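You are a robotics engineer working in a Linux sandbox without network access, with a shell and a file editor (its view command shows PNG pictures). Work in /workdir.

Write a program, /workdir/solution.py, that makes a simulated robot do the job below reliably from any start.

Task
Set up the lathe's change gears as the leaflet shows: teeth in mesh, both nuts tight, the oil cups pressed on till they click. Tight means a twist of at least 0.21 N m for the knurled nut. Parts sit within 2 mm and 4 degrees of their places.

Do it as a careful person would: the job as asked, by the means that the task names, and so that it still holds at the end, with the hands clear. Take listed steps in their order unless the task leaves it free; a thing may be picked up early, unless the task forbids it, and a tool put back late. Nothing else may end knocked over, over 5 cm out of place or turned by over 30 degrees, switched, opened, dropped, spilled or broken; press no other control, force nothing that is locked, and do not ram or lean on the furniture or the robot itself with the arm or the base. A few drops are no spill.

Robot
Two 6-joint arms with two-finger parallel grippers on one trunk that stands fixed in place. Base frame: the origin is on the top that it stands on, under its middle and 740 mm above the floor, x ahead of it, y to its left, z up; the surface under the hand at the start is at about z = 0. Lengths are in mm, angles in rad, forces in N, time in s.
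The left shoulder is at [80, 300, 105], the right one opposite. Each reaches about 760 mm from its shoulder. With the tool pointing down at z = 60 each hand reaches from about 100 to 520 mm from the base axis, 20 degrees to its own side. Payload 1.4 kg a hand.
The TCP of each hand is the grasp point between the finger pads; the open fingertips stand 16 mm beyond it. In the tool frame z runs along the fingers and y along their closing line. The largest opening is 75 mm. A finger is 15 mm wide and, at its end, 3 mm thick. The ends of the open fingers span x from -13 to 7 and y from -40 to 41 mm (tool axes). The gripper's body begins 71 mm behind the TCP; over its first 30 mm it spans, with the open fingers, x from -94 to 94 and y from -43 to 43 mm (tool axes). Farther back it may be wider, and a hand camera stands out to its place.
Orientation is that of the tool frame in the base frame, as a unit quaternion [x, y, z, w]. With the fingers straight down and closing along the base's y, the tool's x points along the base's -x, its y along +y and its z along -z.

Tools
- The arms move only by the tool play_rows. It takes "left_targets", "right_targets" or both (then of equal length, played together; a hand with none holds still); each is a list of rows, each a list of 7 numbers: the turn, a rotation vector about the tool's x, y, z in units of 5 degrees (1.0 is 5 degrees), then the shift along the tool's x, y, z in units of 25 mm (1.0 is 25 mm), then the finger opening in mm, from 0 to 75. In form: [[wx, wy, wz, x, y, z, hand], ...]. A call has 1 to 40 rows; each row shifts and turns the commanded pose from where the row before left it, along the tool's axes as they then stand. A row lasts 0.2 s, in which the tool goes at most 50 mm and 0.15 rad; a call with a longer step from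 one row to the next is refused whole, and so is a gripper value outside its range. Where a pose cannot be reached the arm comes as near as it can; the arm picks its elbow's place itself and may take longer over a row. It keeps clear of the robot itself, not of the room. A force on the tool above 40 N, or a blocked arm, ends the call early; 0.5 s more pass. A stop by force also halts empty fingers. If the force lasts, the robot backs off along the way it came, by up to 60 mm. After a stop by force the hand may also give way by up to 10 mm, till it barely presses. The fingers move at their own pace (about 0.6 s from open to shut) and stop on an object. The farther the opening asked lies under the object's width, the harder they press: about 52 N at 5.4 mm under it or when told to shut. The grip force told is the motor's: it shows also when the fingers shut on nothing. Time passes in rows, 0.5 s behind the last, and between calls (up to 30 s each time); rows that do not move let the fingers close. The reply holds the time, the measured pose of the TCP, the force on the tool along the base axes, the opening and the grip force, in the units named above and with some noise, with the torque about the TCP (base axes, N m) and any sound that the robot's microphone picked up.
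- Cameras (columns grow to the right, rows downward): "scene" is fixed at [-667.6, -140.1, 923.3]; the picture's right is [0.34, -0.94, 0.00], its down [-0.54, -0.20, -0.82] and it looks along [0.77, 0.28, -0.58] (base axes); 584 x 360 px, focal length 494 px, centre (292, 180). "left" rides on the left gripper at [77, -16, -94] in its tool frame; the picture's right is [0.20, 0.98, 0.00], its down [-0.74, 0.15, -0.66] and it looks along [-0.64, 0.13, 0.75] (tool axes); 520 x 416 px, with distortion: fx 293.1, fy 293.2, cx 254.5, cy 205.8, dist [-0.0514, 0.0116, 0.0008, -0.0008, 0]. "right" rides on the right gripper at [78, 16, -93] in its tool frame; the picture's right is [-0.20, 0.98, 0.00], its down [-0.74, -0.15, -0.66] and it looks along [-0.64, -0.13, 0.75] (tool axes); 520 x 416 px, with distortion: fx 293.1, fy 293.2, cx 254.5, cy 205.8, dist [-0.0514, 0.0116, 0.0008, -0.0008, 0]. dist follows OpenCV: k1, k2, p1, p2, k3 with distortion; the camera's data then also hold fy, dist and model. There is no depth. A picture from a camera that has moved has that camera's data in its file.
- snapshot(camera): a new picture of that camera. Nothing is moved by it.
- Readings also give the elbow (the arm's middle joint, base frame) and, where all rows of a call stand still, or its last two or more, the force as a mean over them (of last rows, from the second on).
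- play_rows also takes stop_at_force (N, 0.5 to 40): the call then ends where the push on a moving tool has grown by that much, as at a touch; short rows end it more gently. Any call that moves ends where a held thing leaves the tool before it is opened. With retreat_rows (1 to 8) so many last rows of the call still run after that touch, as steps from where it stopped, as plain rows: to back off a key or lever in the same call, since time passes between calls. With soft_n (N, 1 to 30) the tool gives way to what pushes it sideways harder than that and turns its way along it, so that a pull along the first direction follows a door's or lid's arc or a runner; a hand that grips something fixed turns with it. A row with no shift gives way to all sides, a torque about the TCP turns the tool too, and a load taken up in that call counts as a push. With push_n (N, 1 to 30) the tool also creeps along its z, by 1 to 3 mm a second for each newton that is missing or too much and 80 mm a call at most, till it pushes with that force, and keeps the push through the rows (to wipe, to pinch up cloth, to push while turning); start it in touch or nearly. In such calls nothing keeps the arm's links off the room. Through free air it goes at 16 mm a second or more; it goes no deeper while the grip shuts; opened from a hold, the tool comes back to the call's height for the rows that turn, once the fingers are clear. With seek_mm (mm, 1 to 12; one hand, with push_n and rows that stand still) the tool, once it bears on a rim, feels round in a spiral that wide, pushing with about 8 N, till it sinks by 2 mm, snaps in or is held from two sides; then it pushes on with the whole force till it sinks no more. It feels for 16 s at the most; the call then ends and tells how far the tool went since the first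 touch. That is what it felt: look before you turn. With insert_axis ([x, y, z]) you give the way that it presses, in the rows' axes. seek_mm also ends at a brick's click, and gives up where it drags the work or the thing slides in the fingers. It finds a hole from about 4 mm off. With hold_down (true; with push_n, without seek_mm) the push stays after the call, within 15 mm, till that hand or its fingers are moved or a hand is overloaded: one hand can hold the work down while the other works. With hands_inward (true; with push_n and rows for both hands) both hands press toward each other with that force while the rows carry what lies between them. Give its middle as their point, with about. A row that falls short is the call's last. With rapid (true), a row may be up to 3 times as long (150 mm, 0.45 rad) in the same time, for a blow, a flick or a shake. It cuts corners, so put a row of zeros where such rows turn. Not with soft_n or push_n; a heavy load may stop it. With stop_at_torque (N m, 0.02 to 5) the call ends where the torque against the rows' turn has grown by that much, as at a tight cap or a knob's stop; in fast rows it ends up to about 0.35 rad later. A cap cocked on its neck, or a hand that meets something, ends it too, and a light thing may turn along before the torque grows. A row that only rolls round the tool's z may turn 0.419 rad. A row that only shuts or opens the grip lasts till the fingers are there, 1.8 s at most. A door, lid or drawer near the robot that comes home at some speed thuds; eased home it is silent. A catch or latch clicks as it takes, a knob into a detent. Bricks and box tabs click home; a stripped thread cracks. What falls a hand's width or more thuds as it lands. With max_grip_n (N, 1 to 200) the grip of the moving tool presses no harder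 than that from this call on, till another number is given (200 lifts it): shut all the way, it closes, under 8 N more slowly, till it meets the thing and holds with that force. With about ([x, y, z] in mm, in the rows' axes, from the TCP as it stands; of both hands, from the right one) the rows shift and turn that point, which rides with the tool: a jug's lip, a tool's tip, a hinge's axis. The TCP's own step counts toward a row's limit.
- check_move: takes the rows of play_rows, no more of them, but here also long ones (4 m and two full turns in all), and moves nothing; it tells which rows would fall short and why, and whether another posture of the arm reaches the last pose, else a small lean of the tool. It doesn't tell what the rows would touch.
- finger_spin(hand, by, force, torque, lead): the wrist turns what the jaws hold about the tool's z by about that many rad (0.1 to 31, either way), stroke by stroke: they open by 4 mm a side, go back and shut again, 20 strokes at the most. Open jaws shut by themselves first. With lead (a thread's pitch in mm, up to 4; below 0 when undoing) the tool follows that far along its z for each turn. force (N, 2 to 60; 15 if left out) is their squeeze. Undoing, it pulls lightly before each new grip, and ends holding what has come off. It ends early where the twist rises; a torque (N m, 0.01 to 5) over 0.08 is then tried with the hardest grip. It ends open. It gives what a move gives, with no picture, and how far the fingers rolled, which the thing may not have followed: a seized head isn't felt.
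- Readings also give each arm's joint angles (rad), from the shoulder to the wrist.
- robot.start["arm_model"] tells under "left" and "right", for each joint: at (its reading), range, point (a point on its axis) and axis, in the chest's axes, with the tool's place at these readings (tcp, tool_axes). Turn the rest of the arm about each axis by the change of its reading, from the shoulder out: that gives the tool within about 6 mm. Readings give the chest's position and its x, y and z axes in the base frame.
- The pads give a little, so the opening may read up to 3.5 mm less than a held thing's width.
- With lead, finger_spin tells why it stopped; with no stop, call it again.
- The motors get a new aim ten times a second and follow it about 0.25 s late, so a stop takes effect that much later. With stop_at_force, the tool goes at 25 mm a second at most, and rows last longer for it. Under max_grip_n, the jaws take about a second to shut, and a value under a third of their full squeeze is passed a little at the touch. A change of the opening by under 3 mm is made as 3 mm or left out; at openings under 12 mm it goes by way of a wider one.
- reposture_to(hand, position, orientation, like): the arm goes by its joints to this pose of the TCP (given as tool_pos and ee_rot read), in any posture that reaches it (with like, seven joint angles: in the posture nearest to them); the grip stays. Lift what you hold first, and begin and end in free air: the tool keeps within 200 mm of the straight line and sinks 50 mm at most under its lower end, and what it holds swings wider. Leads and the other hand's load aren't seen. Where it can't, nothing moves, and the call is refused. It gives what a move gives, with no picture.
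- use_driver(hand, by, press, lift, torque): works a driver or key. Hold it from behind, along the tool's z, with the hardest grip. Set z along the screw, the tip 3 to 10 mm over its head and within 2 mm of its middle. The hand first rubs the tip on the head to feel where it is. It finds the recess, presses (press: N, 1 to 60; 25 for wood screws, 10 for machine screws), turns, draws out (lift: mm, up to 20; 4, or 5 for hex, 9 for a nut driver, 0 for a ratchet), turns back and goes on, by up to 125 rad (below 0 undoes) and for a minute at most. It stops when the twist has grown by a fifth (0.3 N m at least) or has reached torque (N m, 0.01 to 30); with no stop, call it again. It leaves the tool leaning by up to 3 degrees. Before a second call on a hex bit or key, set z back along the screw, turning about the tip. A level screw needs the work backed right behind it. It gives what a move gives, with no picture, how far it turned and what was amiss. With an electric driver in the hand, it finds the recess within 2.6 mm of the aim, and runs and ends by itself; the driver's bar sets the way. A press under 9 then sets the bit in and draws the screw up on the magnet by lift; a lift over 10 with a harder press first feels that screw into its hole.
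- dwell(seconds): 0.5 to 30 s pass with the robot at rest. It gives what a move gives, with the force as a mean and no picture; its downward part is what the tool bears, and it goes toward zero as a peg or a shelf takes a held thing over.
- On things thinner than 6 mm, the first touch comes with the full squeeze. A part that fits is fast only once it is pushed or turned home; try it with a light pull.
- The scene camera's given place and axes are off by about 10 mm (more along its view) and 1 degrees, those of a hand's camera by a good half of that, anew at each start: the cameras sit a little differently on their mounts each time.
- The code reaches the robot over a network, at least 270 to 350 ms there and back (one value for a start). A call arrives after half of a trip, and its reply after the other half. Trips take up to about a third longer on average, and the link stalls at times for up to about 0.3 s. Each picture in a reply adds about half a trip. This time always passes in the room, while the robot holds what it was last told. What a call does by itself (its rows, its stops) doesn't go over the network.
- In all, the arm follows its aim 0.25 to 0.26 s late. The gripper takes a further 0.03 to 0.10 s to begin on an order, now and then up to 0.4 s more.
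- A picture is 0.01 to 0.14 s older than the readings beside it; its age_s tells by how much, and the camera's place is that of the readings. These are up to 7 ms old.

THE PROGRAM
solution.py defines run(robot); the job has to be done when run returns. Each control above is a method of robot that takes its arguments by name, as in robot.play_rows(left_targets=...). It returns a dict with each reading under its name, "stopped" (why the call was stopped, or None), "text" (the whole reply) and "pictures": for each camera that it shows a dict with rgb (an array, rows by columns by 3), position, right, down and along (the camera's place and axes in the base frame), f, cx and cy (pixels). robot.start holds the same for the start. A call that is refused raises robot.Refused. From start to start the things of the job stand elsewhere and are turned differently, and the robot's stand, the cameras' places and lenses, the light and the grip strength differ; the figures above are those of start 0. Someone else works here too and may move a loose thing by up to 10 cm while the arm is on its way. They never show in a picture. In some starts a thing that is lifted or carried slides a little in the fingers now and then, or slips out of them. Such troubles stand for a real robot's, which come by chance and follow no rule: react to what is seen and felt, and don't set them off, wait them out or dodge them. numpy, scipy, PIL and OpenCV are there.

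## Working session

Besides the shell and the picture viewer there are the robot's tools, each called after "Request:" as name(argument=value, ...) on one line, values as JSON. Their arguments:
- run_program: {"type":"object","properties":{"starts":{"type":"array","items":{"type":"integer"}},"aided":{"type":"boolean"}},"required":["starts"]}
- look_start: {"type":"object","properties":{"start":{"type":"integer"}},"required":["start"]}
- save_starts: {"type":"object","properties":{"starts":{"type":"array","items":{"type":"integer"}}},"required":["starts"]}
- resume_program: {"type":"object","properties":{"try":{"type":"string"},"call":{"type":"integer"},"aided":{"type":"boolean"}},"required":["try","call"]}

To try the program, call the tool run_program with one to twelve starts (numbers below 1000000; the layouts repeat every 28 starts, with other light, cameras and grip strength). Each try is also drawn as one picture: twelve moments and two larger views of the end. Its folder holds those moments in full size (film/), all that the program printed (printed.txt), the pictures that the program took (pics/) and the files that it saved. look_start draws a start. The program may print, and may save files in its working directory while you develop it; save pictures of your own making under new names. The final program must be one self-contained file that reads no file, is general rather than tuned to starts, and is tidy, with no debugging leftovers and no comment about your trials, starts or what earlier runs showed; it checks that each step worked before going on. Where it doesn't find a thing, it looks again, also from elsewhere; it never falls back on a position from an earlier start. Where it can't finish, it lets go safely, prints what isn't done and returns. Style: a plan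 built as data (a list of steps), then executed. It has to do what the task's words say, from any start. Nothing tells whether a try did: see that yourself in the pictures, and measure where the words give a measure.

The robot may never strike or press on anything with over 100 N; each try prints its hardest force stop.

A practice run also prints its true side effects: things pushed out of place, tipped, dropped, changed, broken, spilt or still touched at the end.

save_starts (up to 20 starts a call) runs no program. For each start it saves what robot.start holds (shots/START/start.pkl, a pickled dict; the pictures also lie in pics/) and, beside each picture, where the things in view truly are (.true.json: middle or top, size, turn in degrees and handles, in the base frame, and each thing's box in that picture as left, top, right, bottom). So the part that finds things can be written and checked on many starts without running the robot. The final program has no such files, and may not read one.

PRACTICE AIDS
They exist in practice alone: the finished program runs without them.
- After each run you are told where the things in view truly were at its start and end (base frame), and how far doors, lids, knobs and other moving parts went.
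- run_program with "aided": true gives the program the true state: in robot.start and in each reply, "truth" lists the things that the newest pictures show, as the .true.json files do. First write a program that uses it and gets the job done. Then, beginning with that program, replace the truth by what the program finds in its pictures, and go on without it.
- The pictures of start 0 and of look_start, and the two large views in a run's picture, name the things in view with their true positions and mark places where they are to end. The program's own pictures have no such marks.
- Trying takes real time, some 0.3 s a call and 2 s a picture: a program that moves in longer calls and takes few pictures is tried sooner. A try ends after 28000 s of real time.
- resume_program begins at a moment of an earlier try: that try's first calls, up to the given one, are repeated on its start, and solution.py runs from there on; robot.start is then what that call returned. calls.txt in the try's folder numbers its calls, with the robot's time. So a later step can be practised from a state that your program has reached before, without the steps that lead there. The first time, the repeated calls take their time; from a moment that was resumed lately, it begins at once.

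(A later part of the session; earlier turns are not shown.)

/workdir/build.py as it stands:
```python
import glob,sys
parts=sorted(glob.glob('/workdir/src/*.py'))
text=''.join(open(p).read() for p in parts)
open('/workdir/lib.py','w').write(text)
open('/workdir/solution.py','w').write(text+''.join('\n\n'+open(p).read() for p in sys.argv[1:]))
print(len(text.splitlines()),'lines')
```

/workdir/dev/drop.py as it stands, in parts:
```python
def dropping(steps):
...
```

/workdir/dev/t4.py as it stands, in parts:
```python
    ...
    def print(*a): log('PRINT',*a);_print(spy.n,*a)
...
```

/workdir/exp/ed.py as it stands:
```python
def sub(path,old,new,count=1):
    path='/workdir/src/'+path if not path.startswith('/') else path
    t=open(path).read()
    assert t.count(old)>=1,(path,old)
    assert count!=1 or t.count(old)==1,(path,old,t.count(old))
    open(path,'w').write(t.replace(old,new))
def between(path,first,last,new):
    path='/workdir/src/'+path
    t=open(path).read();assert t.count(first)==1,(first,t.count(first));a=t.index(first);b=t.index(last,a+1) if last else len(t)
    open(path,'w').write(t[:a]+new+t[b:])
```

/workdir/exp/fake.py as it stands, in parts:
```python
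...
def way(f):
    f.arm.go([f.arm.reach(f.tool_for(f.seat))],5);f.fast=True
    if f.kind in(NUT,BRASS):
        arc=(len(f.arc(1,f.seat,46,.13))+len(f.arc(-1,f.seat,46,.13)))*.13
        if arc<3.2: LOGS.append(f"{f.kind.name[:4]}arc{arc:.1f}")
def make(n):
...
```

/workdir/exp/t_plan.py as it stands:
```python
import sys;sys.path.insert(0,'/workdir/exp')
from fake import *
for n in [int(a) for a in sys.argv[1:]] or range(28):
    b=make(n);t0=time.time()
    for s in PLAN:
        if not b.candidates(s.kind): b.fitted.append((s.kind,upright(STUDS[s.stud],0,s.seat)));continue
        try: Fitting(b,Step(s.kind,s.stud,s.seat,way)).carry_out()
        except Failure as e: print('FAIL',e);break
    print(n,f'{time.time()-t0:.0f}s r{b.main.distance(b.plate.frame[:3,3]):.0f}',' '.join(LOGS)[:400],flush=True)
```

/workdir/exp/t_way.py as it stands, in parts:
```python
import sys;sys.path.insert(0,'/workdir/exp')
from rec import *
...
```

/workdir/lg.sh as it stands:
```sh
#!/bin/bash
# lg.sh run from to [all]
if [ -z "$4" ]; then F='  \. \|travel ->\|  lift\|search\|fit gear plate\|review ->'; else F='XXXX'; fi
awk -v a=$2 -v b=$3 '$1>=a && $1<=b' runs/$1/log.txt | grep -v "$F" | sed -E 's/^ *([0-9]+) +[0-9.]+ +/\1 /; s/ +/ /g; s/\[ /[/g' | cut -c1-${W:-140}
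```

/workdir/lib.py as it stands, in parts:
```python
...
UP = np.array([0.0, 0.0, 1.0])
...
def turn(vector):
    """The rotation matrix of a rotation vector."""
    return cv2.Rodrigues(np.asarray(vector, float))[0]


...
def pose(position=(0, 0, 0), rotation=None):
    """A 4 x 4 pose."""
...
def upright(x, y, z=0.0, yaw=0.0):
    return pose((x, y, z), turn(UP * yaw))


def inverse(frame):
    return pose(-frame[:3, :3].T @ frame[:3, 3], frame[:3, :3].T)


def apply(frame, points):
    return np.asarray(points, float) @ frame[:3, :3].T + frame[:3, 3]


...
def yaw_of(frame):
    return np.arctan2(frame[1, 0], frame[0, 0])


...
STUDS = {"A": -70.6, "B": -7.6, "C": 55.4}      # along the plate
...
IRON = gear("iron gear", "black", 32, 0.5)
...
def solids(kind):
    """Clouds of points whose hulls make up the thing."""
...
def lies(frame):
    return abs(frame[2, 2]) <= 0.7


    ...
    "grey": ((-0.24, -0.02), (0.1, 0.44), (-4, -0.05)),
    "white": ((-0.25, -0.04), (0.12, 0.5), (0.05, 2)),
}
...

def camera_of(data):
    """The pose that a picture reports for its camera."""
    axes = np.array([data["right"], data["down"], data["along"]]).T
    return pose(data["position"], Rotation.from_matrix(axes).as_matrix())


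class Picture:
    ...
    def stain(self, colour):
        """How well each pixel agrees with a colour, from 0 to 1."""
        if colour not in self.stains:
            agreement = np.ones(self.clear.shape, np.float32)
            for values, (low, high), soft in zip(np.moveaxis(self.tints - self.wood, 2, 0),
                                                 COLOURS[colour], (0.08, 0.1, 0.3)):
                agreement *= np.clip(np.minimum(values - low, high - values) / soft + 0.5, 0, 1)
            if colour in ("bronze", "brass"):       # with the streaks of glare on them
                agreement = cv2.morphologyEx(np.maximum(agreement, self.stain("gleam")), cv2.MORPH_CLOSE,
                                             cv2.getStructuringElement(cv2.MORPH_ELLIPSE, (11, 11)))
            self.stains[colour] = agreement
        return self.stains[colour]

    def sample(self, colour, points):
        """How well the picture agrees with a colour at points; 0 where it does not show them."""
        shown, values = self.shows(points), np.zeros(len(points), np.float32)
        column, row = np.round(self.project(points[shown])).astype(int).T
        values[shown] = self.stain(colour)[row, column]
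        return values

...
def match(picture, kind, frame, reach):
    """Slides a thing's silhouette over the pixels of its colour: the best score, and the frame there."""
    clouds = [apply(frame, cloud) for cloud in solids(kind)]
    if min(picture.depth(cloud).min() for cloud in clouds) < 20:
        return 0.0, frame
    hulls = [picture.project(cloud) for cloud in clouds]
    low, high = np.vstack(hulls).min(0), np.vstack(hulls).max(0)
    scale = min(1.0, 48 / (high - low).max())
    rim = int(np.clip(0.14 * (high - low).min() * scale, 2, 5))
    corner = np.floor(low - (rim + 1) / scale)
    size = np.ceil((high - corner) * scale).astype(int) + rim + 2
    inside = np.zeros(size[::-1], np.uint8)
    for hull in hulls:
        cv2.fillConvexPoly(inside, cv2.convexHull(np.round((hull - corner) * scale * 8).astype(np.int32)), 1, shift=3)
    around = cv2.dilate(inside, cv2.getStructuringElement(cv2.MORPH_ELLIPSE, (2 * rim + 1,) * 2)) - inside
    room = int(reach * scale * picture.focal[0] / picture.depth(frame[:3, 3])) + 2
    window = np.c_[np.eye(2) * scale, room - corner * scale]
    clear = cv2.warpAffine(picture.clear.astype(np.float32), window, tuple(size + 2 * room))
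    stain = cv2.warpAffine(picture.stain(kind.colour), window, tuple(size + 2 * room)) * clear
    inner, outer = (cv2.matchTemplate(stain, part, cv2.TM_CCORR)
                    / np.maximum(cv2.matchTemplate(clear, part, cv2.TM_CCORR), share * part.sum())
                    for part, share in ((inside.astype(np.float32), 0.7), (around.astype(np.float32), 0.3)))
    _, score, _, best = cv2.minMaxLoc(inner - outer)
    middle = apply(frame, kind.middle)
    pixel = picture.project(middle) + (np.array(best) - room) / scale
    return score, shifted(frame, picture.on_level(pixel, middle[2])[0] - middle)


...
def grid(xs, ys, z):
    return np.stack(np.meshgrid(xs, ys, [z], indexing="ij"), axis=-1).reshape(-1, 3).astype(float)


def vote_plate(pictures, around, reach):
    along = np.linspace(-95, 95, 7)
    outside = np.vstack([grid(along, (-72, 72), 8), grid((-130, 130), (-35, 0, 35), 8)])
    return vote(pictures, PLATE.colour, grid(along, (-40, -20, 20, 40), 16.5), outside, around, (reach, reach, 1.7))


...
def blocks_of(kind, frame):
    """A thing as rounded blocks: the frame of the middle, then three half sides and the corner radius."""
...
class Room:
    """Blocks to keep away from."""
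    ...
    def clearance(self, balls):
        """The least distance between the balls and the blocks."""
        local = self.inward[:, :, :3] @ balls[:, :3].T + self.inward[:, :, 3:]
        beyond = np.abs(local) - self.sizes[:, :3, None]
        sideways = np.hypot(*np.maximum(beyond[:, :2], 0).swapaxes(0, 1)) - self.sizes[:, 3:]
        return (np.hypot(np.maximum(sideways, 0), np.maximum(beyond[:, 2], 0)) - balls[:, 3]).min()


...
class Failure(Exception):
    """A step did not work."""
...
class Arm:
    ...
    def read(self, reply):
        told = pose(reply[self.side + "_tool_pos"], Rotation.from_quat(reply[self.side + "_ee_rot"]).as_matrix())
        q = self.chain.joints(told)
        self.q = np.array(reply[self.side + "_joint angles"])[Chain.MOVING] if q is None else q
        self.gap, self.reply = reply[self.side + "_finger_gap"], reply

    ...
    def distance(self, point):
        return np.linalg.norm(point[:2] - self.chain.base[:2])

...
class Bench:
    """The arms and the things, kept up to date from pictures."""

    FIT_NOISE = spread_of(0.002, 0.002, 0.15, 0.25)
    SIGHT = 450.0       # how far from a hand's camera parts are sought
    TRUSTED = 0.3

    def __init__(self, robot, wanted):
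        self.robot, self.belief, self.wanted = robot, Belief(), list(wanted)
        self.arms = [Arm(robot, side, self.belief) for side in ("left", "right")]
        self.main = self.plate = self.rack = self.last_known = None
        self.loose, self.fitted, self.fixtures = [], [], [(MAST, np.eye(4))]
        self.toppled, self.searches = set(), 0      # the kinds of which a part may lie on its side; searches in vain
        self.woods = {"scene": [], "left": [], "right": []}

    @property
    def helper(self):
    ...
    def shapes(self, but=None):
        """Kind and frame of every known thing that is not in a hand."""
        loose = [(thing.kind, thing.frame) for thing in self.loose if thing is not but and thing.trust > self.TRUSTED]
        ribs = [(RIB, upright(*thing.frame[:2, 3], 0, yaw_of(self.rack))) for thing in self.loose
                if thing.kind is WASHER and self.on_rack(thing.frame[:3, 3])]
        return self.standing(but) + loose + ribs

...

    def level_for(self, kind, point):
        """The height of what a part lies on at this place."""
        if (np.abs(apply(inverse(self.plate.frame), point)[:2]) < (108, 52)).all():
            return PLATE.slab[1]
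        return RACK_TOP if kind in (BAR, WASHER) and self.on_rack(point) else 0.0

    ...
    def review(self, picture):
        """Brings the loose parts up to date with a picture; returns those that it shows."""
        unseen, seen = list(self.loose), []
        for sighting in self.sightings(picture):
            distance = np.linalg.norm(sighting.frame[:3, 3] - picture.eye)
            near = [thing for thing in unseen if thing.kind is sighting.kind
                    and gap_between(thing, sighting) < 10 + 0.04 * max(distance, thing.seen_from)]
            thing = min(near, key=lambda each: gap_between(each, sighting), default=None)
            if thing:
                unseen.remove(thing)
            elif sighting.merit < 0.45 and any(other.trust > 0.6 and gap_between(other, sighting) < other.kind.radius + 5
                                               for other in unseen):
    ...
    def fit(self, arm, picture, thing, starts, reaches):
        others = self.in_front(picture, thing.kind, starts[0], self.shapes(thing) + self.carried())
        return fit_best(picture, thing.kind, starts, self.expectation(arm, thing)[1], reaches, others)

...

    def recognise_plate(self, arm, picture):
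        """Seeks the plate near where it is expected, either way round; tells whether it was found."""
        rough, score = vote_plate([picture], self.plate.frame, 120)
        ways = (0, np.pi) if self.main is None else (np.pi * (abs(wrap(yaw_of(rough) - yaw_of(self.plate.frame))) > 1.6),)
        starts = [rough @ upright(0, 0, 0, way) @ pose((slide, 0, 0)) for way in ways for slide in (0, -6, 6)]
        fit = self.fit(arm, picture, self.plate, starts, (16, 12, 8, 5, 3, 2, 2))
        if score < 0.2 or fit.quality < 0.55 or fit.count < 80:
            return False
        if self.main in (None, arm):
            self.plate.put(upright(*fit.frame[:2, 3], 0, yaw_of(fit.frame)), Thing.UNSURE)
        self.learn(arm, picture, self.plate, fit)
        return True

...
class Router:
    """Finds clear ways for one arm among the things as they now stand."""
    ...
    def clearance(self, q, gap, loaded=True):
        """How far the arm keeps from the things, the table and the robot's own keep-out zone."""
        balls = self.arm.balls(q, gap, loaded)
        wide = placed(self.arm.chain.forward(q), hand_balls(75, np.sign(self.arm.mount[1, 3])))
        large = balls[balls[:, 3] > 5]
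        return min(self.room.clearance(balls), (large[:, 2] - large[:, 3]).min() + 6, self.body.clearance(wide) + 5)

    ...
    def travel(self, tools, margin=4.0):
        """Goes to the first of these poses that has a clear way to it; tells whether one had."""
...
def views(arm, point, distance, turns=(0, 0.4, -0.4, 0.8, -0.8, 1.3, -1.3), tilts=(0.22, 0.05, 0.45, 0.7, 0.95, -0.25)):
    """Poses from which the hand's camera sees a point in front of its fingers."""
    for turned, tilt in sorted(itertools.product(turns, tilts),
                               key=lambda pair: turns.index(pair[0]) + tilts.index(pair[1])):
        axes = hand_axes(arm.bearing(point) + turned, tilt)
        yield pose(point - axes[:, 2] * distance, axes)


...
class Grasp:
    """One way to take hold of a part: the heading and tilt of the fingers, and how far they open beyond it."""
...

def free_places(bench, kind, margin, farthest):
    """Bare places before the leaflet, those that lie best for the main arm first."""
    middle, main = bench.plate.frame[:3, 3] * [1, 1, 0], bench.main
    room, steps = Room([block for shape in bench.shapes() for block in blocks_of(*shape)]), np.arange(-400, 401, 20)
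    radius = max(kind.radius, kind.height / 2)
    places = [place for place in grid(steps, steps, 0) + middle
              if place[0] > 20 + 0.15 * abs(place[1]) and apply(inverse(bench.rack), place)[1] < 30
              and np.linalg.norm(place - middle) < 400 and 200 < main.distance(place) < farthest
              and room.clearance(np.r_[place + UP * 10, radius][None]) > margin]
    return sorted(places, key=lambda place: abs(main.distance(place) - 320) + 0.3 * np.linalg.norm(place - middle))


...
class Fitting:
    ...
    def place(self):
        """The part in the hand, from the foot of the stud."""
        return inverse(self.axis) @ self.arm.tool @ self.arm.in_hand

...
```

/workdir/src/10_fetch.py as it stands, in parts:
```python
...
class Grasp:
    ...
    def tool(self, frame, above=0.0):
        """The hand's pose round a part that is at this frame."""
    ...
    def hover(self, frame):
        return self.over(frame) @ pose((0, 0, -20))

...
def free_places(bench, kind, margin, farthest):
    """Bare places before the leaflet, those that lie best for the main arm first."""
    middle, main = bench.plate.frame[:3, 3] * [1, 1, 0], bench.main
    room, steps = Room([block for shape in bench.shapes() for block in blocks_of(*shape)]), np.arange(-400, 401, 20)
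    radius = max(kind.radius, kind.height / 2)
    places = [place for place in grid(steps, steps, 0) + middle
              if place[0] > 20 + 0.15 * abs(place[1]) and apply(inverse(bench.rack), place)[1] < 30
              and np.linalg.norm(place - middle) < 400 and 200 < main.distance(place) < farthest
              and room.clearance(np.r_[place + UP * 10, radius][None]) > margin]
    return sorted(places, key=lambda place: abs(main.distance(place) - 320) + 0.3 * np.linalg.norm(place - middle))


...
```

View /workdir/view/r.png

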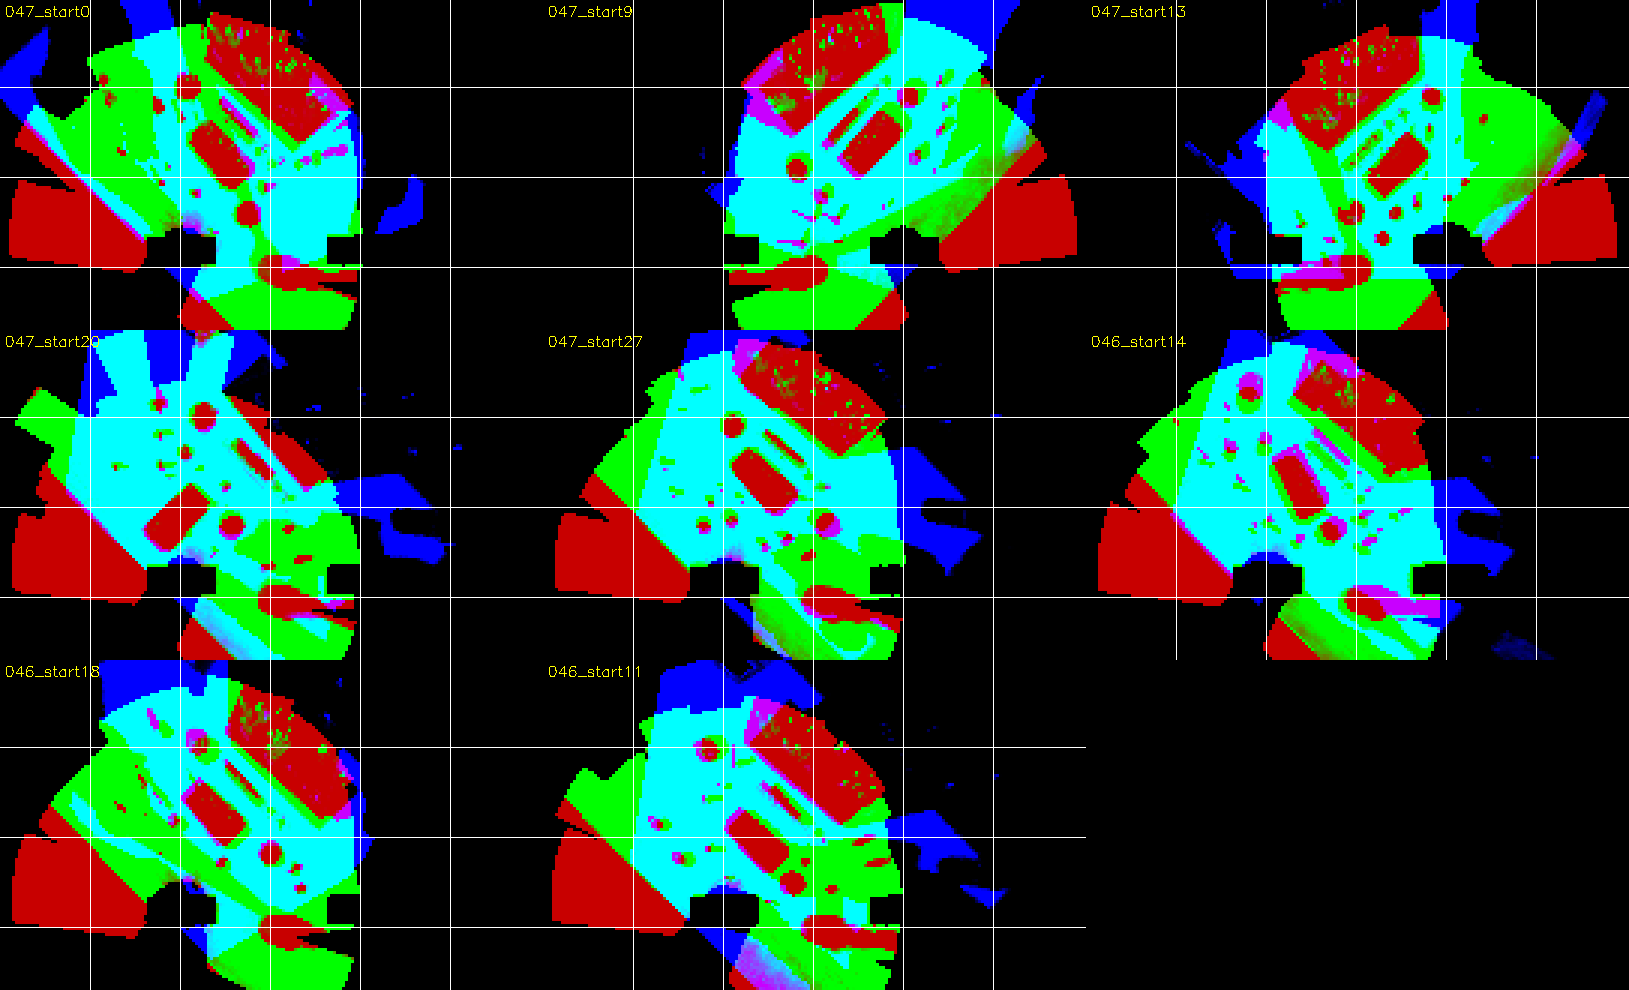

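```bash
cd /workdir && cat exp/ed.py exp/fake.py && cat > /tmp/e.py <<'E'
import sys;sys.path.insert(0,'/workdir/exp')
from ed import *
sub('03_picture','''    "white": ((-0.25''','''    "wood": ((-0.09, 0.1), (-0.16, 0.1), (-1.0, 0.5)),
    "white": ((-0.25''')
sub('03_picture','''def camera_of(data):''','''def disc(width):
    return cv2.getStructuringElement(cv2.MORPH_ELLIPSE, (width, width))


def camera_of(data):''')
sub('03_picture','''                agreement = cv2.morphologyEx(np.maximum(agreement, self.stain("gleam")), cv2.MORPH_CLOSE,
                                             cv2.getStructuringElement(cv2.MORPH_ELLIPSE, (11, 11)))''','''                agreement = cv2.morphologyEx(np.maximum(agreement, self.stain("gleam")), cv2.MORPH_CLOSE, disc(11))''')
sub('03_picture','''cv2.dilate(inside, cv2.getStructuringElement(cv2.MORPH_ELLIPSE, (2 * rim + 1,) * 2))''','''cv2.dilate(inside, disc(2 * rim + 1))''')
sub('07_bench','''    TRUSTED = 0.3
''','''    TRUSTED = 0.3
    SPOTS = grid(np.arange(-100, 701, 20), np.arange(-700, 701, 20), 0)
''')
sub('07_bench','''        self.woods = {"scene": [], "left": [], "right": []}
''','''        self.woods = {"scene": [], "left": [], "right": []}
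        self.bare = np.zeros((41, 71), np.uint8)    # the spots at which the wooden top has been seen
''')
sub('07_bench','''    def level_for(self, kind, point):''','''    def table_spots(self):
        """Spots of the bare top that lie well inside its edge."""
        inside = cv2.erode(cv2.morphologyEx(self.bare, cv2.MORPH_CLOSE, disc(7)), disc(7))
        return self.SPOTS[(inside & cv2.erode(self.bare, disc(3))).ravel() > 0]

    def level_for(self, kind, point):''')
sub('07_bench','''        unseen, seen = list(self.loose), []
''','''        unseen, seen, near = list(self.loose), [], np.linalg.norm(self.SPOTS - picture.eye, axis=1) < 600
        self.bare |= (near & (picture.sample("wood", self.SPOTS) > 0.5)).reshape(self.bare.shape)
''')
between('07_bench','''    def recognise_plate(self, arm, picture):''','''        if self.main in (None, arm):''','''    def ways_round(self, frame):
        """A frame of the plate and the reverse one with the same studs; once that is settled, only the right one."""
        return [way for way in (frame, frame @ upright(2 * STUDS["B"], 0, 0, np.pi))
                if self.main is None or way[:3, 0] @ self.plate.frame[:3, 0] > 0]

    def recognise_plate(self, arm, picture):
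        """Seeks the plate near where it is expected; tells whether it was found, and for sure which way round."""
        frame, score = vote_plate([picture], self.plate.frame, 120)
        leans = [pose(rotation=turn(lean)) for lean in 0.06 * np.array([(0, 0, 0), (1, 0, 0), (-1, 0, 0), (0, 1, 0), (0, -1, 0)])]
        for _ in range(4):
            starts = [way @ lean for way in self.ways_round(frame) for lean in leans]
            frame = self.fit(arm, picture, self.plate, starts or [frame], (16, 12, 8, 5, 3, 2, 2)).frame
        *others, fit = sorted((self.fit(arm, picture, self.plate, [way], (8, 5, 3, 2, 2)) for way in self.ways_round(frame) or [frame]),
                              key=lambda each: each.quality)
        if score < 0.2 or fit.count < 80 or fit.quality < max([0.55] + [other.quality + 0.1 for other in others]):
            return False
        if self.main in (None, arm):''')
between('10_fetch','''def free_places(bench''','''    return sorted(places, key''','''def free_places(bench, kind, margin, farthest):
    """Bare places before the leaflet, those that lie best for the main arm first."""
    middle, main = bench.plate.frame[:3, 3] * [1, 1, 0], bench.main
    room = Room([block for shape in bench.shapes() for block in blocks_of(*shape)])
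    radius = max(kind.radius, kind.height / 2)
    places = [place for place in bench.table_spots()
              if apply(inverse(bench.rack), place)[1] < 30 and np.linalg.norm(place - middle) < 400
              and 200 < main.distance(place) < farthest and room.clearance(np.r_[place + UP * 10, radius][None]) > margin]
    return sorted(places, key''')
E
grep -n "def between" -A8 exp/ed.py
```

```text
def sub(path,old,new,count=1):
    path='/workdir/src/'+path if not path.startswith('/') else path
    t=open(path).read()
    assert t.count(old)>=1,(path,old)
    assert count!=1 or t.count(old)==1,(path,old,t.count(old))
    open(path,'w').write(t.replace(old,new))
def between(path,first,last,new):
    path='/workdir/src/'+path
    t=open(path).read();assert t.count(first)==1,(first,t.count(first));a=t.index(first);b=t.index(last,a+1) if last else len(t)
    open(path,'w').write(t[:a]+new+t[b:])
import sys;sys.path.insert(0,'/workdir')
import lib
from lib import *
exec(open('/workdir/dev/common.py').read())
ALL=pickle.load(open('/workdir/allt.pkl','rb'))
def tframe(t): return upright(*t['centre'][:2],15 if t['name'] in('tie bar','thick washer') else 0,np.radians(t['yaw']))
class R: pass
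def go(s,st,pace=30,then_open=None,**k):
    s.resting=False
    if len(st): s.q=np.array(st[-1]);s.command=s.q.copy()
    if s.opening or not s.held and s.gap>45: s.gap=s.opening
    if then_open is not None: s.opening=then_open;s.gap=then_open or s.width
Arm.go=go;Arm.play=go
Bench.look=lambda s,a:None;Bench.measure_plate=Bench.measure_held=Bench.measure_part=Bench.recognise_plate=lambda *a:True
Bench.review=lambda s,p:list(s.loose);Bench.height_on_stud=lambda s,p,k,ax,lo,hi:lo+2.5
LOGS=[];BB=[None]
th=lib.take_hold
def take(arm,thing,g):
    B=BB[0]
    if arm is not B.main or g.tilt!=.22 or g.spare!=24 or not stands(thing.frame): LOGS.append(f"{thing.kind.name[:4]}:{'H' if arm is not B.main else ''}{'E' if g.endwise else 'L' if lies(thing.frame) else '' if stands(thing.frame) else 'V'}t{g.tilt}{'s%d'%g.spare if g.spare!=24 else ''}r{arm.distance(thing.frame[:3,3]):.0f}")
    th(arm,thing,g)
lib.take_hold=take
sd=lib.set_down
def setd(b,a):
    t=a.held;ih=a.in_hand;sd(b,a);tt=np.arctan2(a.tool[2,0],-a.tool[2,2])
    LOGS.append(f"{'STAND' if stands(t.frame) else 'LAY' if lies(t.frame) else 'INV'}({tt:.2f}/{tilt_in(ih):.2f})")
lib.set_down=setd
def way(f):
    f.arm.go([f.arm.reach(f.tool_for(f.seat))],5);f.fast=True
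    if f.kind in(NUT,BRASS):
        arc=(len(f.arc(1,f.seat,46,.13))+len(f.arc(-1,f.seat,46,.13)))*.13
        if arc<3.2: LOGS.append(f"{f.kind.name[:4]}arc{arc:.1f}")
def make(n):
    r=R();r.start=pickle.load(open(f'/workdir/shots/{n}/start.pkl','rb'));T=list(ALL[n].values());LOGS.clear()
    BB[0]=b=Bench(r,[s.kind for s in PLAN])
    for t in T:
        if t['name'] in NAMES:
            x=Thing(b.belief,NAMES[t['name']],tframe(t));x.trust=1
            if x.kind is PLATE: b.plate=x
            else: b.loose.append(x)
    bar=[t for t in b.loose if t.kind is BAR][0].frame@pose((0,0,-15))
    if apply(inverse(bar),b.plate.frame[:3,3])[1]>0: bar=bar@upright(0,0,0,np.pi)
    b.rack=bar@pose((52,0,0));b.fixtures+=[(LEAFLET,bar@pose((30,95,0))@LEAFLET_LEAN),(RACK,b.rack)]
    b.main=min(b.arms,key=lambda a:a.distance(b.plate.frame[:3,3]))
    for a in b.arms: a.opening=a.gap=0;rest(b,a);a.practised=True
    return b
7:def between(path,first,last,new):
8-    path='/workdir/src/'+path
9-    t=open(path).read();assert t.count(first)==1,(first,t.count(first));a=t.index(first);b=t.index(last,a+1) if last else len(t)
10-    open(path,'w').write(t[:a]+new+t[b:])
```

```bash
cd /workdir && python - <<'E'
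import re
t=open('/tmp/e.py').read()
t=re.sub(r"(sub|between)\('(\d\d_\w+)'",r"\1('\2.py'",t)
t=t.replace('''        return [way for way in (frame, frame @ upright(2 * STUDS["B"], 0, 0, np.pi))
                if self.main is None or way[:3, 0] @ self.plate.frame[:3, 0] > 0]''','''        ways = [frame, frame @ upright(2 * STUDS["B"], 0, 0, np.pi)]
        return [max(ways, key=lambda way: way[:3, 0] @ self.plate.frame[:3, 0])] if self.main else ways''')
t=t.replace("starts or [frame]","starts")
t=t.replace('''        *others, fit = sorted((self.fit(arm, picture, self.plate, [way], (8, 5, 3, 2, 2)) for way in self.ways_round(frame) or [frame]),
                              key=lambda each: each.quality)''','''        fits = [self.fit(arm, picture, self.plate, [way], (8, 5, 3, 2, 2)) for way in self.ways_round(frame)]
        *others, fit = sorted(fits, key=lambda each: each.quality)''')
t=t.replace("""            return False
        if self.main in (None, arm):''')""","""            return False
''')""").replace("""    return sorted(places, key''')
""","""''')
""")
t+='''
sub('10_fetch.py',"""    def clearance(self, router, frame):
        \\"\\"\\"The least room""","""    def lookouts(self, frame):
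        \\"\\"\\"Poses to measure the part from: the hover, unless that would show a lying part nearly end-on.\\"\\"\\"
        if lies(frame) and self.tilt > 0.4:
            return views(self.arm, apply(frame, self.kind.middle), 70, turns=(0, 0.4, -0.4), tilts=(0.22, 0.35, 0.5, 0.65))
        return [self.hover(frame)]

    def clearance(self, router, frame):
        \\"\\"\\"The least room""")
sub('10_fetch.py',"travel([grasp.hover(expected)], margin=0)","travel(grasp.lookouts(expected), margin=0)")
sub('10_fetch.py',"""            if grasp.clearance(Router(bench, arm, but=thing), thing.frame) > least:
                return thing, grasp""","""            hover = grasp.hover(thing.frame)
            if grasp.clearance(Router(bench, arm, but=thing), thing.frame) > least and (
                    np.linalg.norm((hover - arm.tool)[:3, 3]) < 25 and hover[:3, 2] @ arm.tool[:3, 2] > 0.98
                    or Router(bench, arm).travel([hover], margin=0)):
                return thing, grasp""")
'''
open('/tmp/e.py','w').write(t)
E
python /tmp/e.py && python build.py && sed -n '/def ways_round/,/def measure_held/p' src/07_bench.py && sed -n '/^def free_places/,/^def puttings/p' src/10_fetch.py
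```

```text
2323 lines
    def ways_round(self, frame):
        """A frame of the plate and the reverse one with the same studs; once that is settled, only the right one."""
        ways = [frame, frame @ upright(2 * STUDS["B"], 0, 0, np.pi)]
        return [max(ways, key=lambda way: way[:3, 0] @ self.plate.frame[:3, 0])] if self.main else ways

    def recognise_plate(self, arm, picture):
        """Seeks the plate near where it is expected; tells whether it was found, and for sure which way round."""
        frame, score = vote_plate([picture], self.plate.frame, 120)
        leans = [pose(rotation=turn(lean)) for lean in 0.06 * np.array([(0, 0, 0), (1, 0, 0), (-1, 0, 0), (0, 1, 0), (0, -1, 0)])]
        for _ in range(4):
            starts = [way @ lean for way in self.ways_round(frame) for lean in leans]
            frame = self.fit(arm, picture, self.plate, starts, (16, 12, 8, 5, 3, 2, 2)).frame
        fits = [self.fit(arm, picture, self.plate, [way], (8, 5, 3, 2, 2)) for way in self.ways_round(frame)]
        *others, fit = sorted(fits, key=lambda each: each.quality)
        if score < 0.2 or fit.count < 80 or fit.quality < max([0.55] + [other.quality + 0.1 for other in others]):
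            return False
        if self.main in (None, arm):
            self.plate.put(upright(*fit.frame[:2, 3], 0, yaw_of(fit.frame)), Thing.UNSURE)
        self.learn(arm, picture, self.plate, fit)
        return True

    def measure_held(self, arm, picture):
def free_places(bench, kind, margin, farthest):
    """Bare places before the leaflet, those that lie best for the main arm first."""
    middle, main = bench.plate.frame[:3, 3] * [1, 1, 0], bench.main
    room = Room([block for shape in bench.shapes() for block in blocks_of(*shape)])
    radius = max(kind.radius, kind.height / 2)
    places = [place for place in bench.table_spots()
              if apply(inverse(bench.rack), place)[1] < 30 and np.linalg.norm(place - middle) < 400
              and 200 < main.distance(place) < farthest and room.clearance(np.r_[place + UP * 10, radius][None]) > margin]
    return sorted(places, key=lambda place: abs(main.distance(place) - 320) + 0.3 * np.linalg.norm(place - middle))


def puttings(bench, arm):
```

```bash
cd /workdir && cat > /tmp/e.py <<'E'
import sys;sys.path.insert(0,'/workdir/exp')
from ed import *
between('10_fetch.py','    def lookouts(self, frame):','    def clearance(self, router','''    def end_on(self, frame):
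        """Whether the hover would show a lying part too flatly to measure it."""
        return lies(frame) and self.tilt > 0.4

    def lookouts(self, frame):
        steeper = views(self.arm, apply(frame, self.kind.middle), 70, turns=(0, 0.4, -0.4), tilts=(0.22, 0.35, 0.5, 0.65))
        return steeper if self.end_on(frame) else [self.hover(frame)]

''')
between('10_fetch.py','            hover = grasp.hover(thing.frame)','    raise Failure("the part could not be seen','''            if grasp.clearance(Router(bench, arm, but=thing), thing.frame) > least and (
                    not grasp.end_on(expected) or Router(bench, arm).travel([grasp.hover(thing.frame)], margin=0)):
                return thing, grasp
''')
E
python /tmp/e.py; python build.py; W=200 ./lg.sh 047_start24 36 97 a | grep -E "review|approach|measure_part|take_hold ->|set_down ->" | cut -c1-170 | head -50
```

```text
2323 lines
38 approach 
40 review -> oil [L-1.5](297,392)0.7 bras(453,386)1.5 stee(426,539)1.5 bush(558,338)1.4 bush(492,233)1.5 bush(327,468)1.5 oil (368,501)0.9 oil (631,340)0.2 oil (541,223)0
42 review -> oil (368,501)1.5 bush(496,231)1.5 bras(455,381)1.5 fibe(625,430)1.4 stee(422,542)1.5 wash(406,609)0.2
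44 review -> bush(495,233)1.5 fibe(626,426)1.5 bush(554,339)1.5
46 review -> bras(455,381)1.5 bush(496,231)1.5 fibe(627,428)1.5 bush(556,333)1.5 stee(423,544)1.5 wash(423,594)0.4
48 review -> tie (478,118)1.5 bush(496,233)1.5
50 review -> fibe(626,425)1.5 bras(453,386)1.5 oil [L-1.5](299,393)1.2 bush(496,233)1.5 bush(326,469)1.5 oil (624,171)0.2 oil (624,180)0.2
50 measure_part -> True [298.5 392.5 6.8] err [101.2 77.7 -2.2]
50 approach -> left tilt 0.22 spare 24 [L-1.5] ENDS
53 take_hold -> in_hand [0.6 8.8 10.4] tilt -2.922 side -1.000
56 review -> wash(388,28)1.5 spac(240,245)1.5 bush(495,234)1.5 oil (567,108)0.2
60 set_down -> [L3.0] [386.8 327.4 6.8] err [180. 22.7 -2.2]
60 approach 
62 review -> bush(554,339)1.5 bush(491,234)1.5 oil [L3.0](385,329)1.5 bush(516,225)0.4 bras(465,387)1.5 bush(524,337)0.3 bush(596,340)0.3 bras(764,127)0.1
62 measure_part -> True [369.2 331.8 6.8] err [179.9 24.2 -2.2]
64 review -> spac(241,247)1.5 oil [L-0.2](370,331)1.5 bush(492,237)1.5 bras(454,384)1.5 wash(388,28)1.5 wash(122,92)0.3 knur(147,120)1.5
64 measure_part -> True [368.2 330.9 6.8] err [179. 23.5 -2.2]
64 approach -> left tilt 0.22 spare 24 [L-0.2] ENDS
70 take_hold -> in_hand [0.6 -8.8 10.5] tilt 0.220 side 1.000
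73 review -> bush(559,340)1.5 fibe(630,427)1.5 bush(326,469)1.5
78 set_down -> [L2.6] [384.9 322.2 6.8] err [179.6 21.1 -2.2]
78 approach 
80 review -> bush(495,233)1.5 bras(464,386)1.5 bush(517,219)0.8 oil [L2.5](385,319)1.5 fibe(612,426)1.5 bush(550,338)1.5 oil (441,399)0.2
80 measure_part -> True [386.7 318.4 6.8] err [181.7 17.8 -2.2]
80 approach -> left tilt 0.7 spare 24 [L2.5] 
84 take_hold -> in_hand [-7.4 0. 19.2] tilt -0.871 side 0.000
87 review -> bras(456,384)1.5
91 set_down -> [377.7 327.1 0. ] err [179.7 21.1 -0.2]
91 approach 
93 review -> bush(557,338)1.5 oil (378,328)1.5 bush(495,232)1.5 stee(430,546)1.5 fibe(632,420)1.5
93 measure_part -> True [377.7 328.2 -0. ] err [179.7 22.2 -0.2]
93 approach -> left tilt 0.22 spare 24 
96 take_hold -> in_hand [3.6 0. 24.1] tilt 0.217 side -0.001
```

```bash
cd /workdir && W=200 ./lg.sh 047_start20 285 330 a | grep -E "approach|measure_part|take_hold ->|set_down ->|wrong|make_room|FAIL" | cut -c1-150 | head -40; echo; W=200 ./lg.sh 047_start9 283 330 a | grep -E "approach|measure_part|take_hold ->|set_down ->|wrong|make_room|FAIL" | cut -c1-150 | head -40
```

```text
287 approach 
291 wrong_way_round False
291 measure_part -> True [532.2 402.8 -0. ] err [0.2 -4.2 1.8] T88
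293 wrong_way_round False
293 measure_part -> True [539. 409. 6.8] err [-1.7 0.2 -0.2] T88
299 wrong_way_round False
299 measure_part -> True [538.6 410.1 6.8] err [-2. 1. -0.2] T88
299 approach -> left tilt 0.1 spare 24 [L-2.9] ENDS
305 take_hold -> in_hand [0.2 -8.8 9.8] tilt 0.100 side 1.000
313 set_down -> [L3.1] [325.8 477.8 6.8] err [-5. -3.7 -0.2] T88
313 approach 
315 wrong_way_round False
315 measure_part -> True [327.9 482.2 6.8] err [-2.9 1.1 -0.2] T88
315 approach -> left tilt 0.7 spare 24 [L3.0] 
320 take_hold -> in_hand [-7.4 0. 19.2] tilt -0.871 side 0.000
327 set_down -> [317. 477.4 0. ] err [-4. -1.6 -0.2]
327 approach 
329 wrong_way_round False
329 measure_part -> True [319.5 478.2 -0. ] err [-1.5 -0.8 -0.2]
329 approach -> left tilt 0.22 spare 24 

285 approach 
289 wrong_way_round False
289 measure_part -> True [259.9 -454.3 6.8] err [-56.3 -50.3 -2.2]
289 approach -> right tilt 0.22 spare 24 [L1.1] ENDS
293 take_hold -> in_hand [0.6 -8.8 10.5] tilt -2.922 side 1.000
300 set_down -> [L-2.4] [265.4 -103.5 6.8] err [-3.4 2.8 -0.2] T88
300 approach 
302 wrong_way_round True
302 measure_part -> True [253.3 -117. 6.9] err [-2. 0.8 -0.1] T88
313 measure_part -> False [265. -107.2 -0. ] err [3. 4.8 1.8] T88
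330 wrong_way_round True
330 measure_part -> True [253.6 -117.7 6.9] err [-1.7 0.1 -0.1] T88
```

```bash
cd /workdir && python - <<'E'
t=open('exp/fake.py').read()
t=t.replace("    for a in b.arms: a.opening","    S=b.SPOTS;b.bare[:]=(S[:,0]-np.sign(b.main.chain.base[1])*S[:,1]+330>0).reshape(b.bare.shape)\n    for a in b.arms: a.opening")
open('exp/fake.py','w').write(t)
E
export OMP_NUM_THREADS=1; (timeout 560 python exp/t_plan.py $(seq 0 13) > /tmp/p1.txt 2>&1 &) ; timeout 560 python exp/t_plan.py $(seq 14 27) > /tmp/p2.txt 2>&1; sleep 5; cat /tmp/p1.txt /tmp/p2.txt | cut -c1-170
```

```text
0 8s r338 stee:t0.47r552 spac:Ht0.7r340 STAND(-0.70/0.70) fibe:t0.35r544 oil :t0.35r546
1 9s r349 bush:t0.8r641 STAND(-0.80/0.80) fibe:t0.35r518 knur:t-0.05r114 oil :t0.47r252
2 9s r340 bush:t0.47r539 iron:Ht0.22r228 STAND(-0.22/0.22) spac:t0.47r524 bras:t0.47r555
3 9s r344 stee:t0.6r583 STAND(-0.60/0.60) spac:Ht0.22r200 STAND(-0.22/0.22) fibe:t0.6r605 STAND(-0.60/0.60)
4 10s r271 spac:Ht0.47r206 STAND(-0.47/0.47) bras:t0.35r523
5 8s r344 bush:t0.47r542 bush:t0.6r595 STAND(-0.60/0.60) fibe:t0.7r632 STAND(-0.70/0.70)
6 9s r350 bush:t0.35r521 spac:Ht0.6r330 STAND(-0.60/0.60) fibe:t0.8r650 STAND(-0.80/0.80)
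7 7s r344 bush:t0.47r546 fibe:t0.6r584 STAND(-0.60/0.60)
8 8s r349 bush:t0.47r567 stee:t0.35r538 spac:Ht0.22r280 STAND(-0.22/0.22)
9 7s r360 spac:t0.35r538 wash:t0.35r527 knur:t0.6r594 STAND(-0.60/0.60)
10 9s r331 bush:t0.6r596 STAND(-0.60/0.60) stee:t0.35r519 spac:Ht0.22r218 STAND(-0.22/0.22) knur:t-0.05s14r377
11 13s r250 spac:Ht0.22r190 STAND(-0.22/0.22) spac:t0.6r495 STAND(-0.60/0.60) fibe:t0.35r538 oil :t-0.05r113
12 7s r319 bush:t0.6r576 STAND(-0.60/0.60) bush:t-0.05r118 fibe:t0.8r644 STAND(-0.80/0.80) oil :t0.35r530
13 9s r326 bush:t-0.05r402 bush:Ht0.22r150 STAND(-0.22/0.22) iron:t0.35r510
14 6s r337 fibe:t0.7r621 STAND(-0.70/0.70) oil :t0.47r569
15 10s r339 bush:t0.47r542 spac:Ht0.22r241 STAND(-0.22/0.22) fibe:t0.6r579 STAND(-0.60/0.60) knur:t-0.5r95 STAND(0.50/-0.50) oil :t0.35r516
16 16s r327 iron:Ht0.22r174 STAND(-0.22/0.22) iron:t0.1r342 spac:Ht0.6r220 STAND(-0.60/0.60) wash:t0.35r473 knur:t0.47r274 oil :t0.1r213
Trouble with the iron gear: the iron gear could not be taken in a suitable grip.
Trouble with the iron gear: the iron gear could not be taken in a suitable grip.
Trouble with the iron gear: the iron gear could not be taken in a suitable grip.
Trouble with the iron gear: the iron gear could not be taken in a suitable grip.
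Trouble with the iron gear: the iron gear could not be taken in a suitable grip.
Trouble with the iron gear: the iron gear could not be taken in a suitable grip.
Trouble with the iron gear: the iron gear could not be taken in a suitable grip.
Trouble with the iron gear: the iron gear could not be taken in a suitable grip.
FAIL the iron gear could not be fitted on stud B
17 116s r265 bush:t0.35r521 iron:Ht0.22r242 STAND(-0.22/0.22) iron:Ht0.8r376 STAND(-0.80/0.80) iron:Ht0.47r431 STAND(-0.47/0.47) iron:Ht0.47r431 STAND(-0.47/0.47) iron:Ht
18 8s r333 bras:t0.7r624 STAND(-0.70/0.70) fibe:t0.47r551 knur:t-0.5r94 STAND(0.50/-0.50)
19 6s r355 stee:t0.7r628 STAND(-0.70/0.70) iron:t0.35r519 fibe:t0.35r515
20 7s r201 spac:t0.1r279 bras:t0.47r578 brasarc1.6 fibe:t0.35r536
21 9s r342 bush:t0.35r500 bush:t0.47r536 stee:t0.47r546 fibe:t0.87r665 STAND(-0.87/0.87) oil :t0.1r123
22 8s r333 stee:t0.87r642 STAND(-0.87/0.87) iron:Ht0.22r268 STAND(-0.22/0.22) bras:t0.6r594 STAND(-0.60/0.60) fibe:t0.35r538
23 8s r323 bush:t0.35r505 stee:t0.8r655 STAND(-0.80/0.80) bras:t0.35r544 knur:Ht0.22r261 STAND(-0.22/0.22)
24 8s r309 bush:t0.35r501 iron:Ht0.22r221 STAND(-0.22/0.22) fibe:t0.6r585 STAND(-0.60/0.60)
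25 6s r330 fibe:t0.35r541 knur:t0.35r522
26 9s r328 bush:t0.35r510 fibe:t0.8r644 STAND(-0.80/0.80) knur:Ht0.22r226 STAND(-0.22/0.22) oil :t-0.2r101 STAND(0.20/-0.20)
27 6s r343 bush:t0.7r619 STAND(-0.70/0.70) oil :t0.47r566
```

```bash
cd /workdir
cat exp/t_plan.py; cat > /tmp/a.py <<'E'
import sys;sys.path.insert(0,'/workdir/exp')
from fake import *
b=make(17)
print('main',b.main.side,'plate',b.plate.frame[:2,3],np.degrees(yaw_of(b.plate.frame)),'rack',b.rack[:2,3])
for t in b.loose: print(t.kind.name,t.frame[:2,3])
P=free_places(b,IRON,8,620);print(len(P))
im=np.zeros((900,1400,3),np.uint8);px=lambda p:(int(700-p[1]),int(750-p[0]))
for s in b.table_spots(): cv2.circle(im,px(s),2,(60,60,60),-1)
for s in P: cv2.circle(im,px(s),3,(0,200,200),-1)
for s in free_places(b,IRON,35,490): cv2.circle(im,px(s),4,(0,255,0),-1)
for k,f in b.shapes():
    for c in solids(k): cv2.polylines(im,[cv2.convexHull(np.array([px(p) for p in apply(f,c)]))],True,(255,255,255))
for a in b.arms:
    for r in(63,200,490): cv2.circle(im,px(a.chain.base),r,(255,100,0))
cv2.imwrite('/workdir/view/r.png',cv2.resize(im,None,fx=.7,fy=.7,interpolation=cv2.INTER_AREA))
E
OMP_NUM_THREADS=1 python /tmp/a.py | head -3
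```

```text
import sys;sys.path.insert(0,'/workdir/exp')
from fake import *
for n in [int(a) for a in sys.argv[1:]] or range(28):
    b=make(n);t0=time.time()
    for s in PLAN:
        if not b.candidates(s.kind): b.fitted.append((s.kind,upright(STUDS[s.stud],0,s.seat)));continue
        try: Fitting(b,Step(s.kind,s.stud,s.seat,way)).carry_out()
        except Failure as e: print('FAIL',e);break
    print(n,f'{time.time()-t0:.0f}s r{b.main.distance(b.plate.frame[:3,3]):.0f}',' '.join(LOGS)[:400],flush=True)
main left plate [239. 104.] -135.0 rack [303.6  -0.8]
bushing [298. 281.]
bushing [195. 243.]
```

View /workdir/view/r.png

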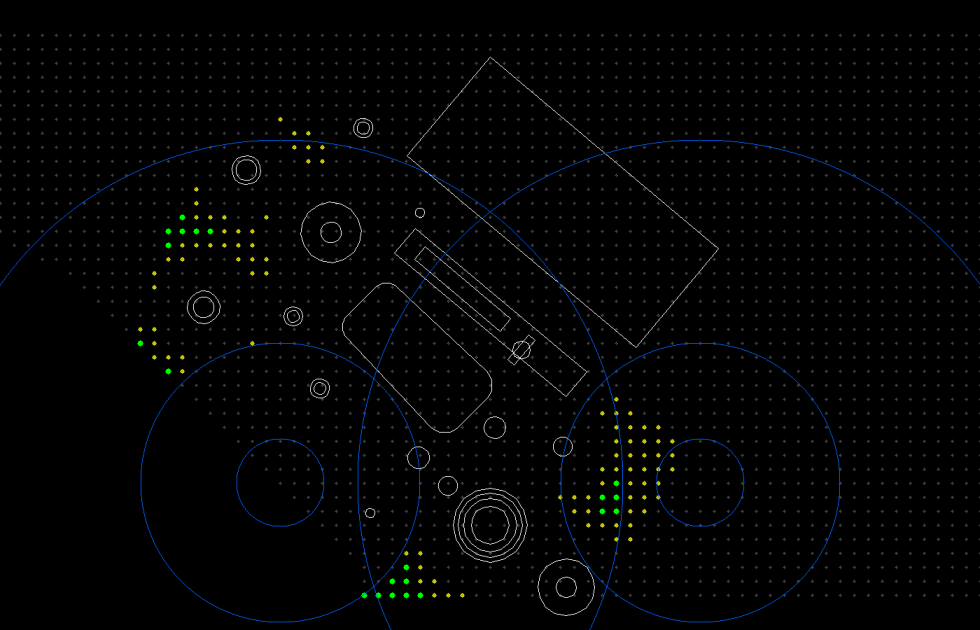

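```bash
cd /workdir && cat > /tmp/e.py <<'E'
import sys;sys.path.insert(0,'/workdir/exp')
from ed import *
sub('10_fetch.py','''              if apply(inverse(bench.rack), place)[1] < 30 and np.linalg.norm(place - middle) < 400
              and 200 < main.distance(place) < farthest and room.clearance(np.r_[place + UP * 10, radius][None]) > margin]''','''              if place[0] > 20 + 0.15 * abs(place[1]) and apply(inverse(bench.rack), place)[1] < 30
              and np.linalg.norm(place - middle) < 400 and 200 < main.distance(place) < farthest
              and room.clearance(np.r_[place + UP * 10, radius][None]) > margin]''')
sub('10_fetch.py','Bare places before the leaflet','Bare places between the robot and the leaflet')
E
python /tmp/e.py; python build.py; export OMP_NUM_THREADS=1; (timeout 500 python exp/t_plan.py 0 2 3 4 6 8 10 > /tmp/p1.txt 2>&1 &) ; timeout 500 python exp/t_plan.py 17 16 13 11 22 24 26 > /tmp/p2.txt 2>&1; sleep 3; cat /tmp/p1.txt /tmp/p2.txt | cut -c1-190
```

```text
2324 lines
0 10s r338 stee:t0.47r552 spac:Ht0.7r340 STAND(-0.70/0.70) fibe:t0.35r544 oil :t0.35r546
2 9s r340 bush:t0.47r539 iron:Ht0.22r228 STAND(-0.22/0.22) spac:t0.47r524 bras:t0.47r555
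3 9s r344 stee:t0.6r583 STAND(-0.60/0.60) spac:Ht0.22r200 STAND(-0.22/0.22) fibe:t0.6r605 STAND(-0.60/0.60)
4 9s r271 spac:Ht0.47r206 STAND(-0.47/0.47) bras:t0.35r523
6 9s r350 bush:t0.35r521 spac:Ht0.6r330 STAND(-0.60/0.60) fibe:t0.8r650 STAND(-0.80/0.80)
8 8s r349 bush:t0.47r567 stee:t0.35r538 spac:Ht0.22r280 STAND(-0.22/0.22)
10 9s r331 bush:t0.6r596 STAND(-0.60/0.60) stee:t0.35r519 spac:Ht0.22r218 STAND(-0.22/0.22) knur:t-0.05s14r377
17 15s r265 bush:t0.35r521 iron:Ht0.22r242 STAND(-0.22/0.22) iron:t-0.05r420 spac:t0.6r240 STAND(-0.60/0.60)
16 15s r327 iron:Ht0.22r174 STAND(-0.22/0.22) iron:t0.1r342 spac:Ht0.6r220 STAND(-0.60/0.60) wash:t0.35r473 knur:t0.47r274 oil :t0.1r213
13 9s r326 bush:t-0.05r402 bush:Ht0.22r150 STAND(-0.22/0.22) iron:t0.35r510
11 13s r250 spac:Ht0.22r190 STAND(-0.22/0.22) spac:t0.6r495 STAND(-0.60/0.60) fibe:t0.35r538 oil :t-0.05r113
22 8s r333 stee:t0.87r642 STAND(-0.87/0.87) iron:Ht0.22r268 STAND(-0.22/0.22) bras:t0.6r594 STAND(-0.60/0.60) fibe:t0.35r538
24 8s r309 bush:t0.35r501 iron:Ht0.22r221 STAND(-0.22/0.22) fibe:t0.6r585 STAND(-0.60/0.60)
26 9s r328 bush:t0.35r510 fibe:t0.8r644 STAND(-0.80/0.80) knur:Ht0.22r226 STAND(-0.22/0.22) oil :t-0.2r101 STAND(0.20/-0.20)
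```

```bash
cd /workdir && cat > /tmp/e.py <<'E'
import sys;sys.path.insert(0,'/workdir/exp')
from ed import *
between('07_bench.py','    def table_spots(self):','    def level_for(self','''    def table_spots(self):
        """The spots that lie well inside the top's edge, each with whether it has been seen bare."""
        bare = cv2.erode(self.bare, disc(3)).ravel() > 0
        edge = cv2.convexHull(self.SPOTS[bare, :2].astype(np.float32))
        return [(spot, seen) for spot, seen in zip(self.SPOTS, bare)
                if edge is not None and cv2.pointPolygonTest(edge, spot[:2].tolist(), True) > 45]

''')
between('10_fetch.py','    places = [place for place in bench.table_spots()','def puttings','''    costs = [(abs(main.distance(place) - 320) + 0.3 * np.linalg.norm(place - middle) + 150 * (not bare), place)
             for place, bare in bench.table_spots()
             if place[0] > 20 + 0.15 * abs(place[1]) and apply(inverse(bench.rack), place)[1] < 30
             and np.linalg.norm(place - middle) < 400 and 200 < main.distance(place) < farthest
             and room.clearance(np.r_[place + UP * 10, radius][None]) > margin]
    return [place for _, place in sorted(costs, key=lambda pair: pair[0])]


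''')
E
python /tmp/e.py; python build.py; OMP_NUM_THREADS=1 timeout 500 python exp/t_plan.py 17 16 20 | cut -c1-190
cat > dev/cfg.py <<'E'
DEVCAP=1100;DEVSTEPS=17
MODES={n:dropping(k) for n,k in {0:(1,5),4:(0,14),8:(2,6,15),24:(1,10,16),27:(0,12)}.items()}
E
python build.py dev/common.py dev/t4.py dev/drop.py dev/cfg.py; rm -rf bak/src_048; cp -r src bak/src_048; df -h /workdir | tail -1; du -sh runs
```

```text
2327 lines
17 15s r265 bush:t0.35r521 iron:Ht0.22r242 STAND(-0.22/0.22) iron:t-0.05r420 spac:t0.6r240 STAND(-0.60/0.60)
16 15s r327 iron:Ht0.22r174 STAND(-0.22/0.22) iron:t0.1r342 spac:Ht0.6r220 STAND(-0.60/0.60) wash:t0.35r473 knur:t0.47r274 oil :t0.1r213
20 6s r201 spac:t0.1r279 bras:t0.47r578 brasarc1.6 fibe:t0.35r536
2327 lines
/dev/vda        252G  7.0G   75G   9% /
4.3G	runs
```

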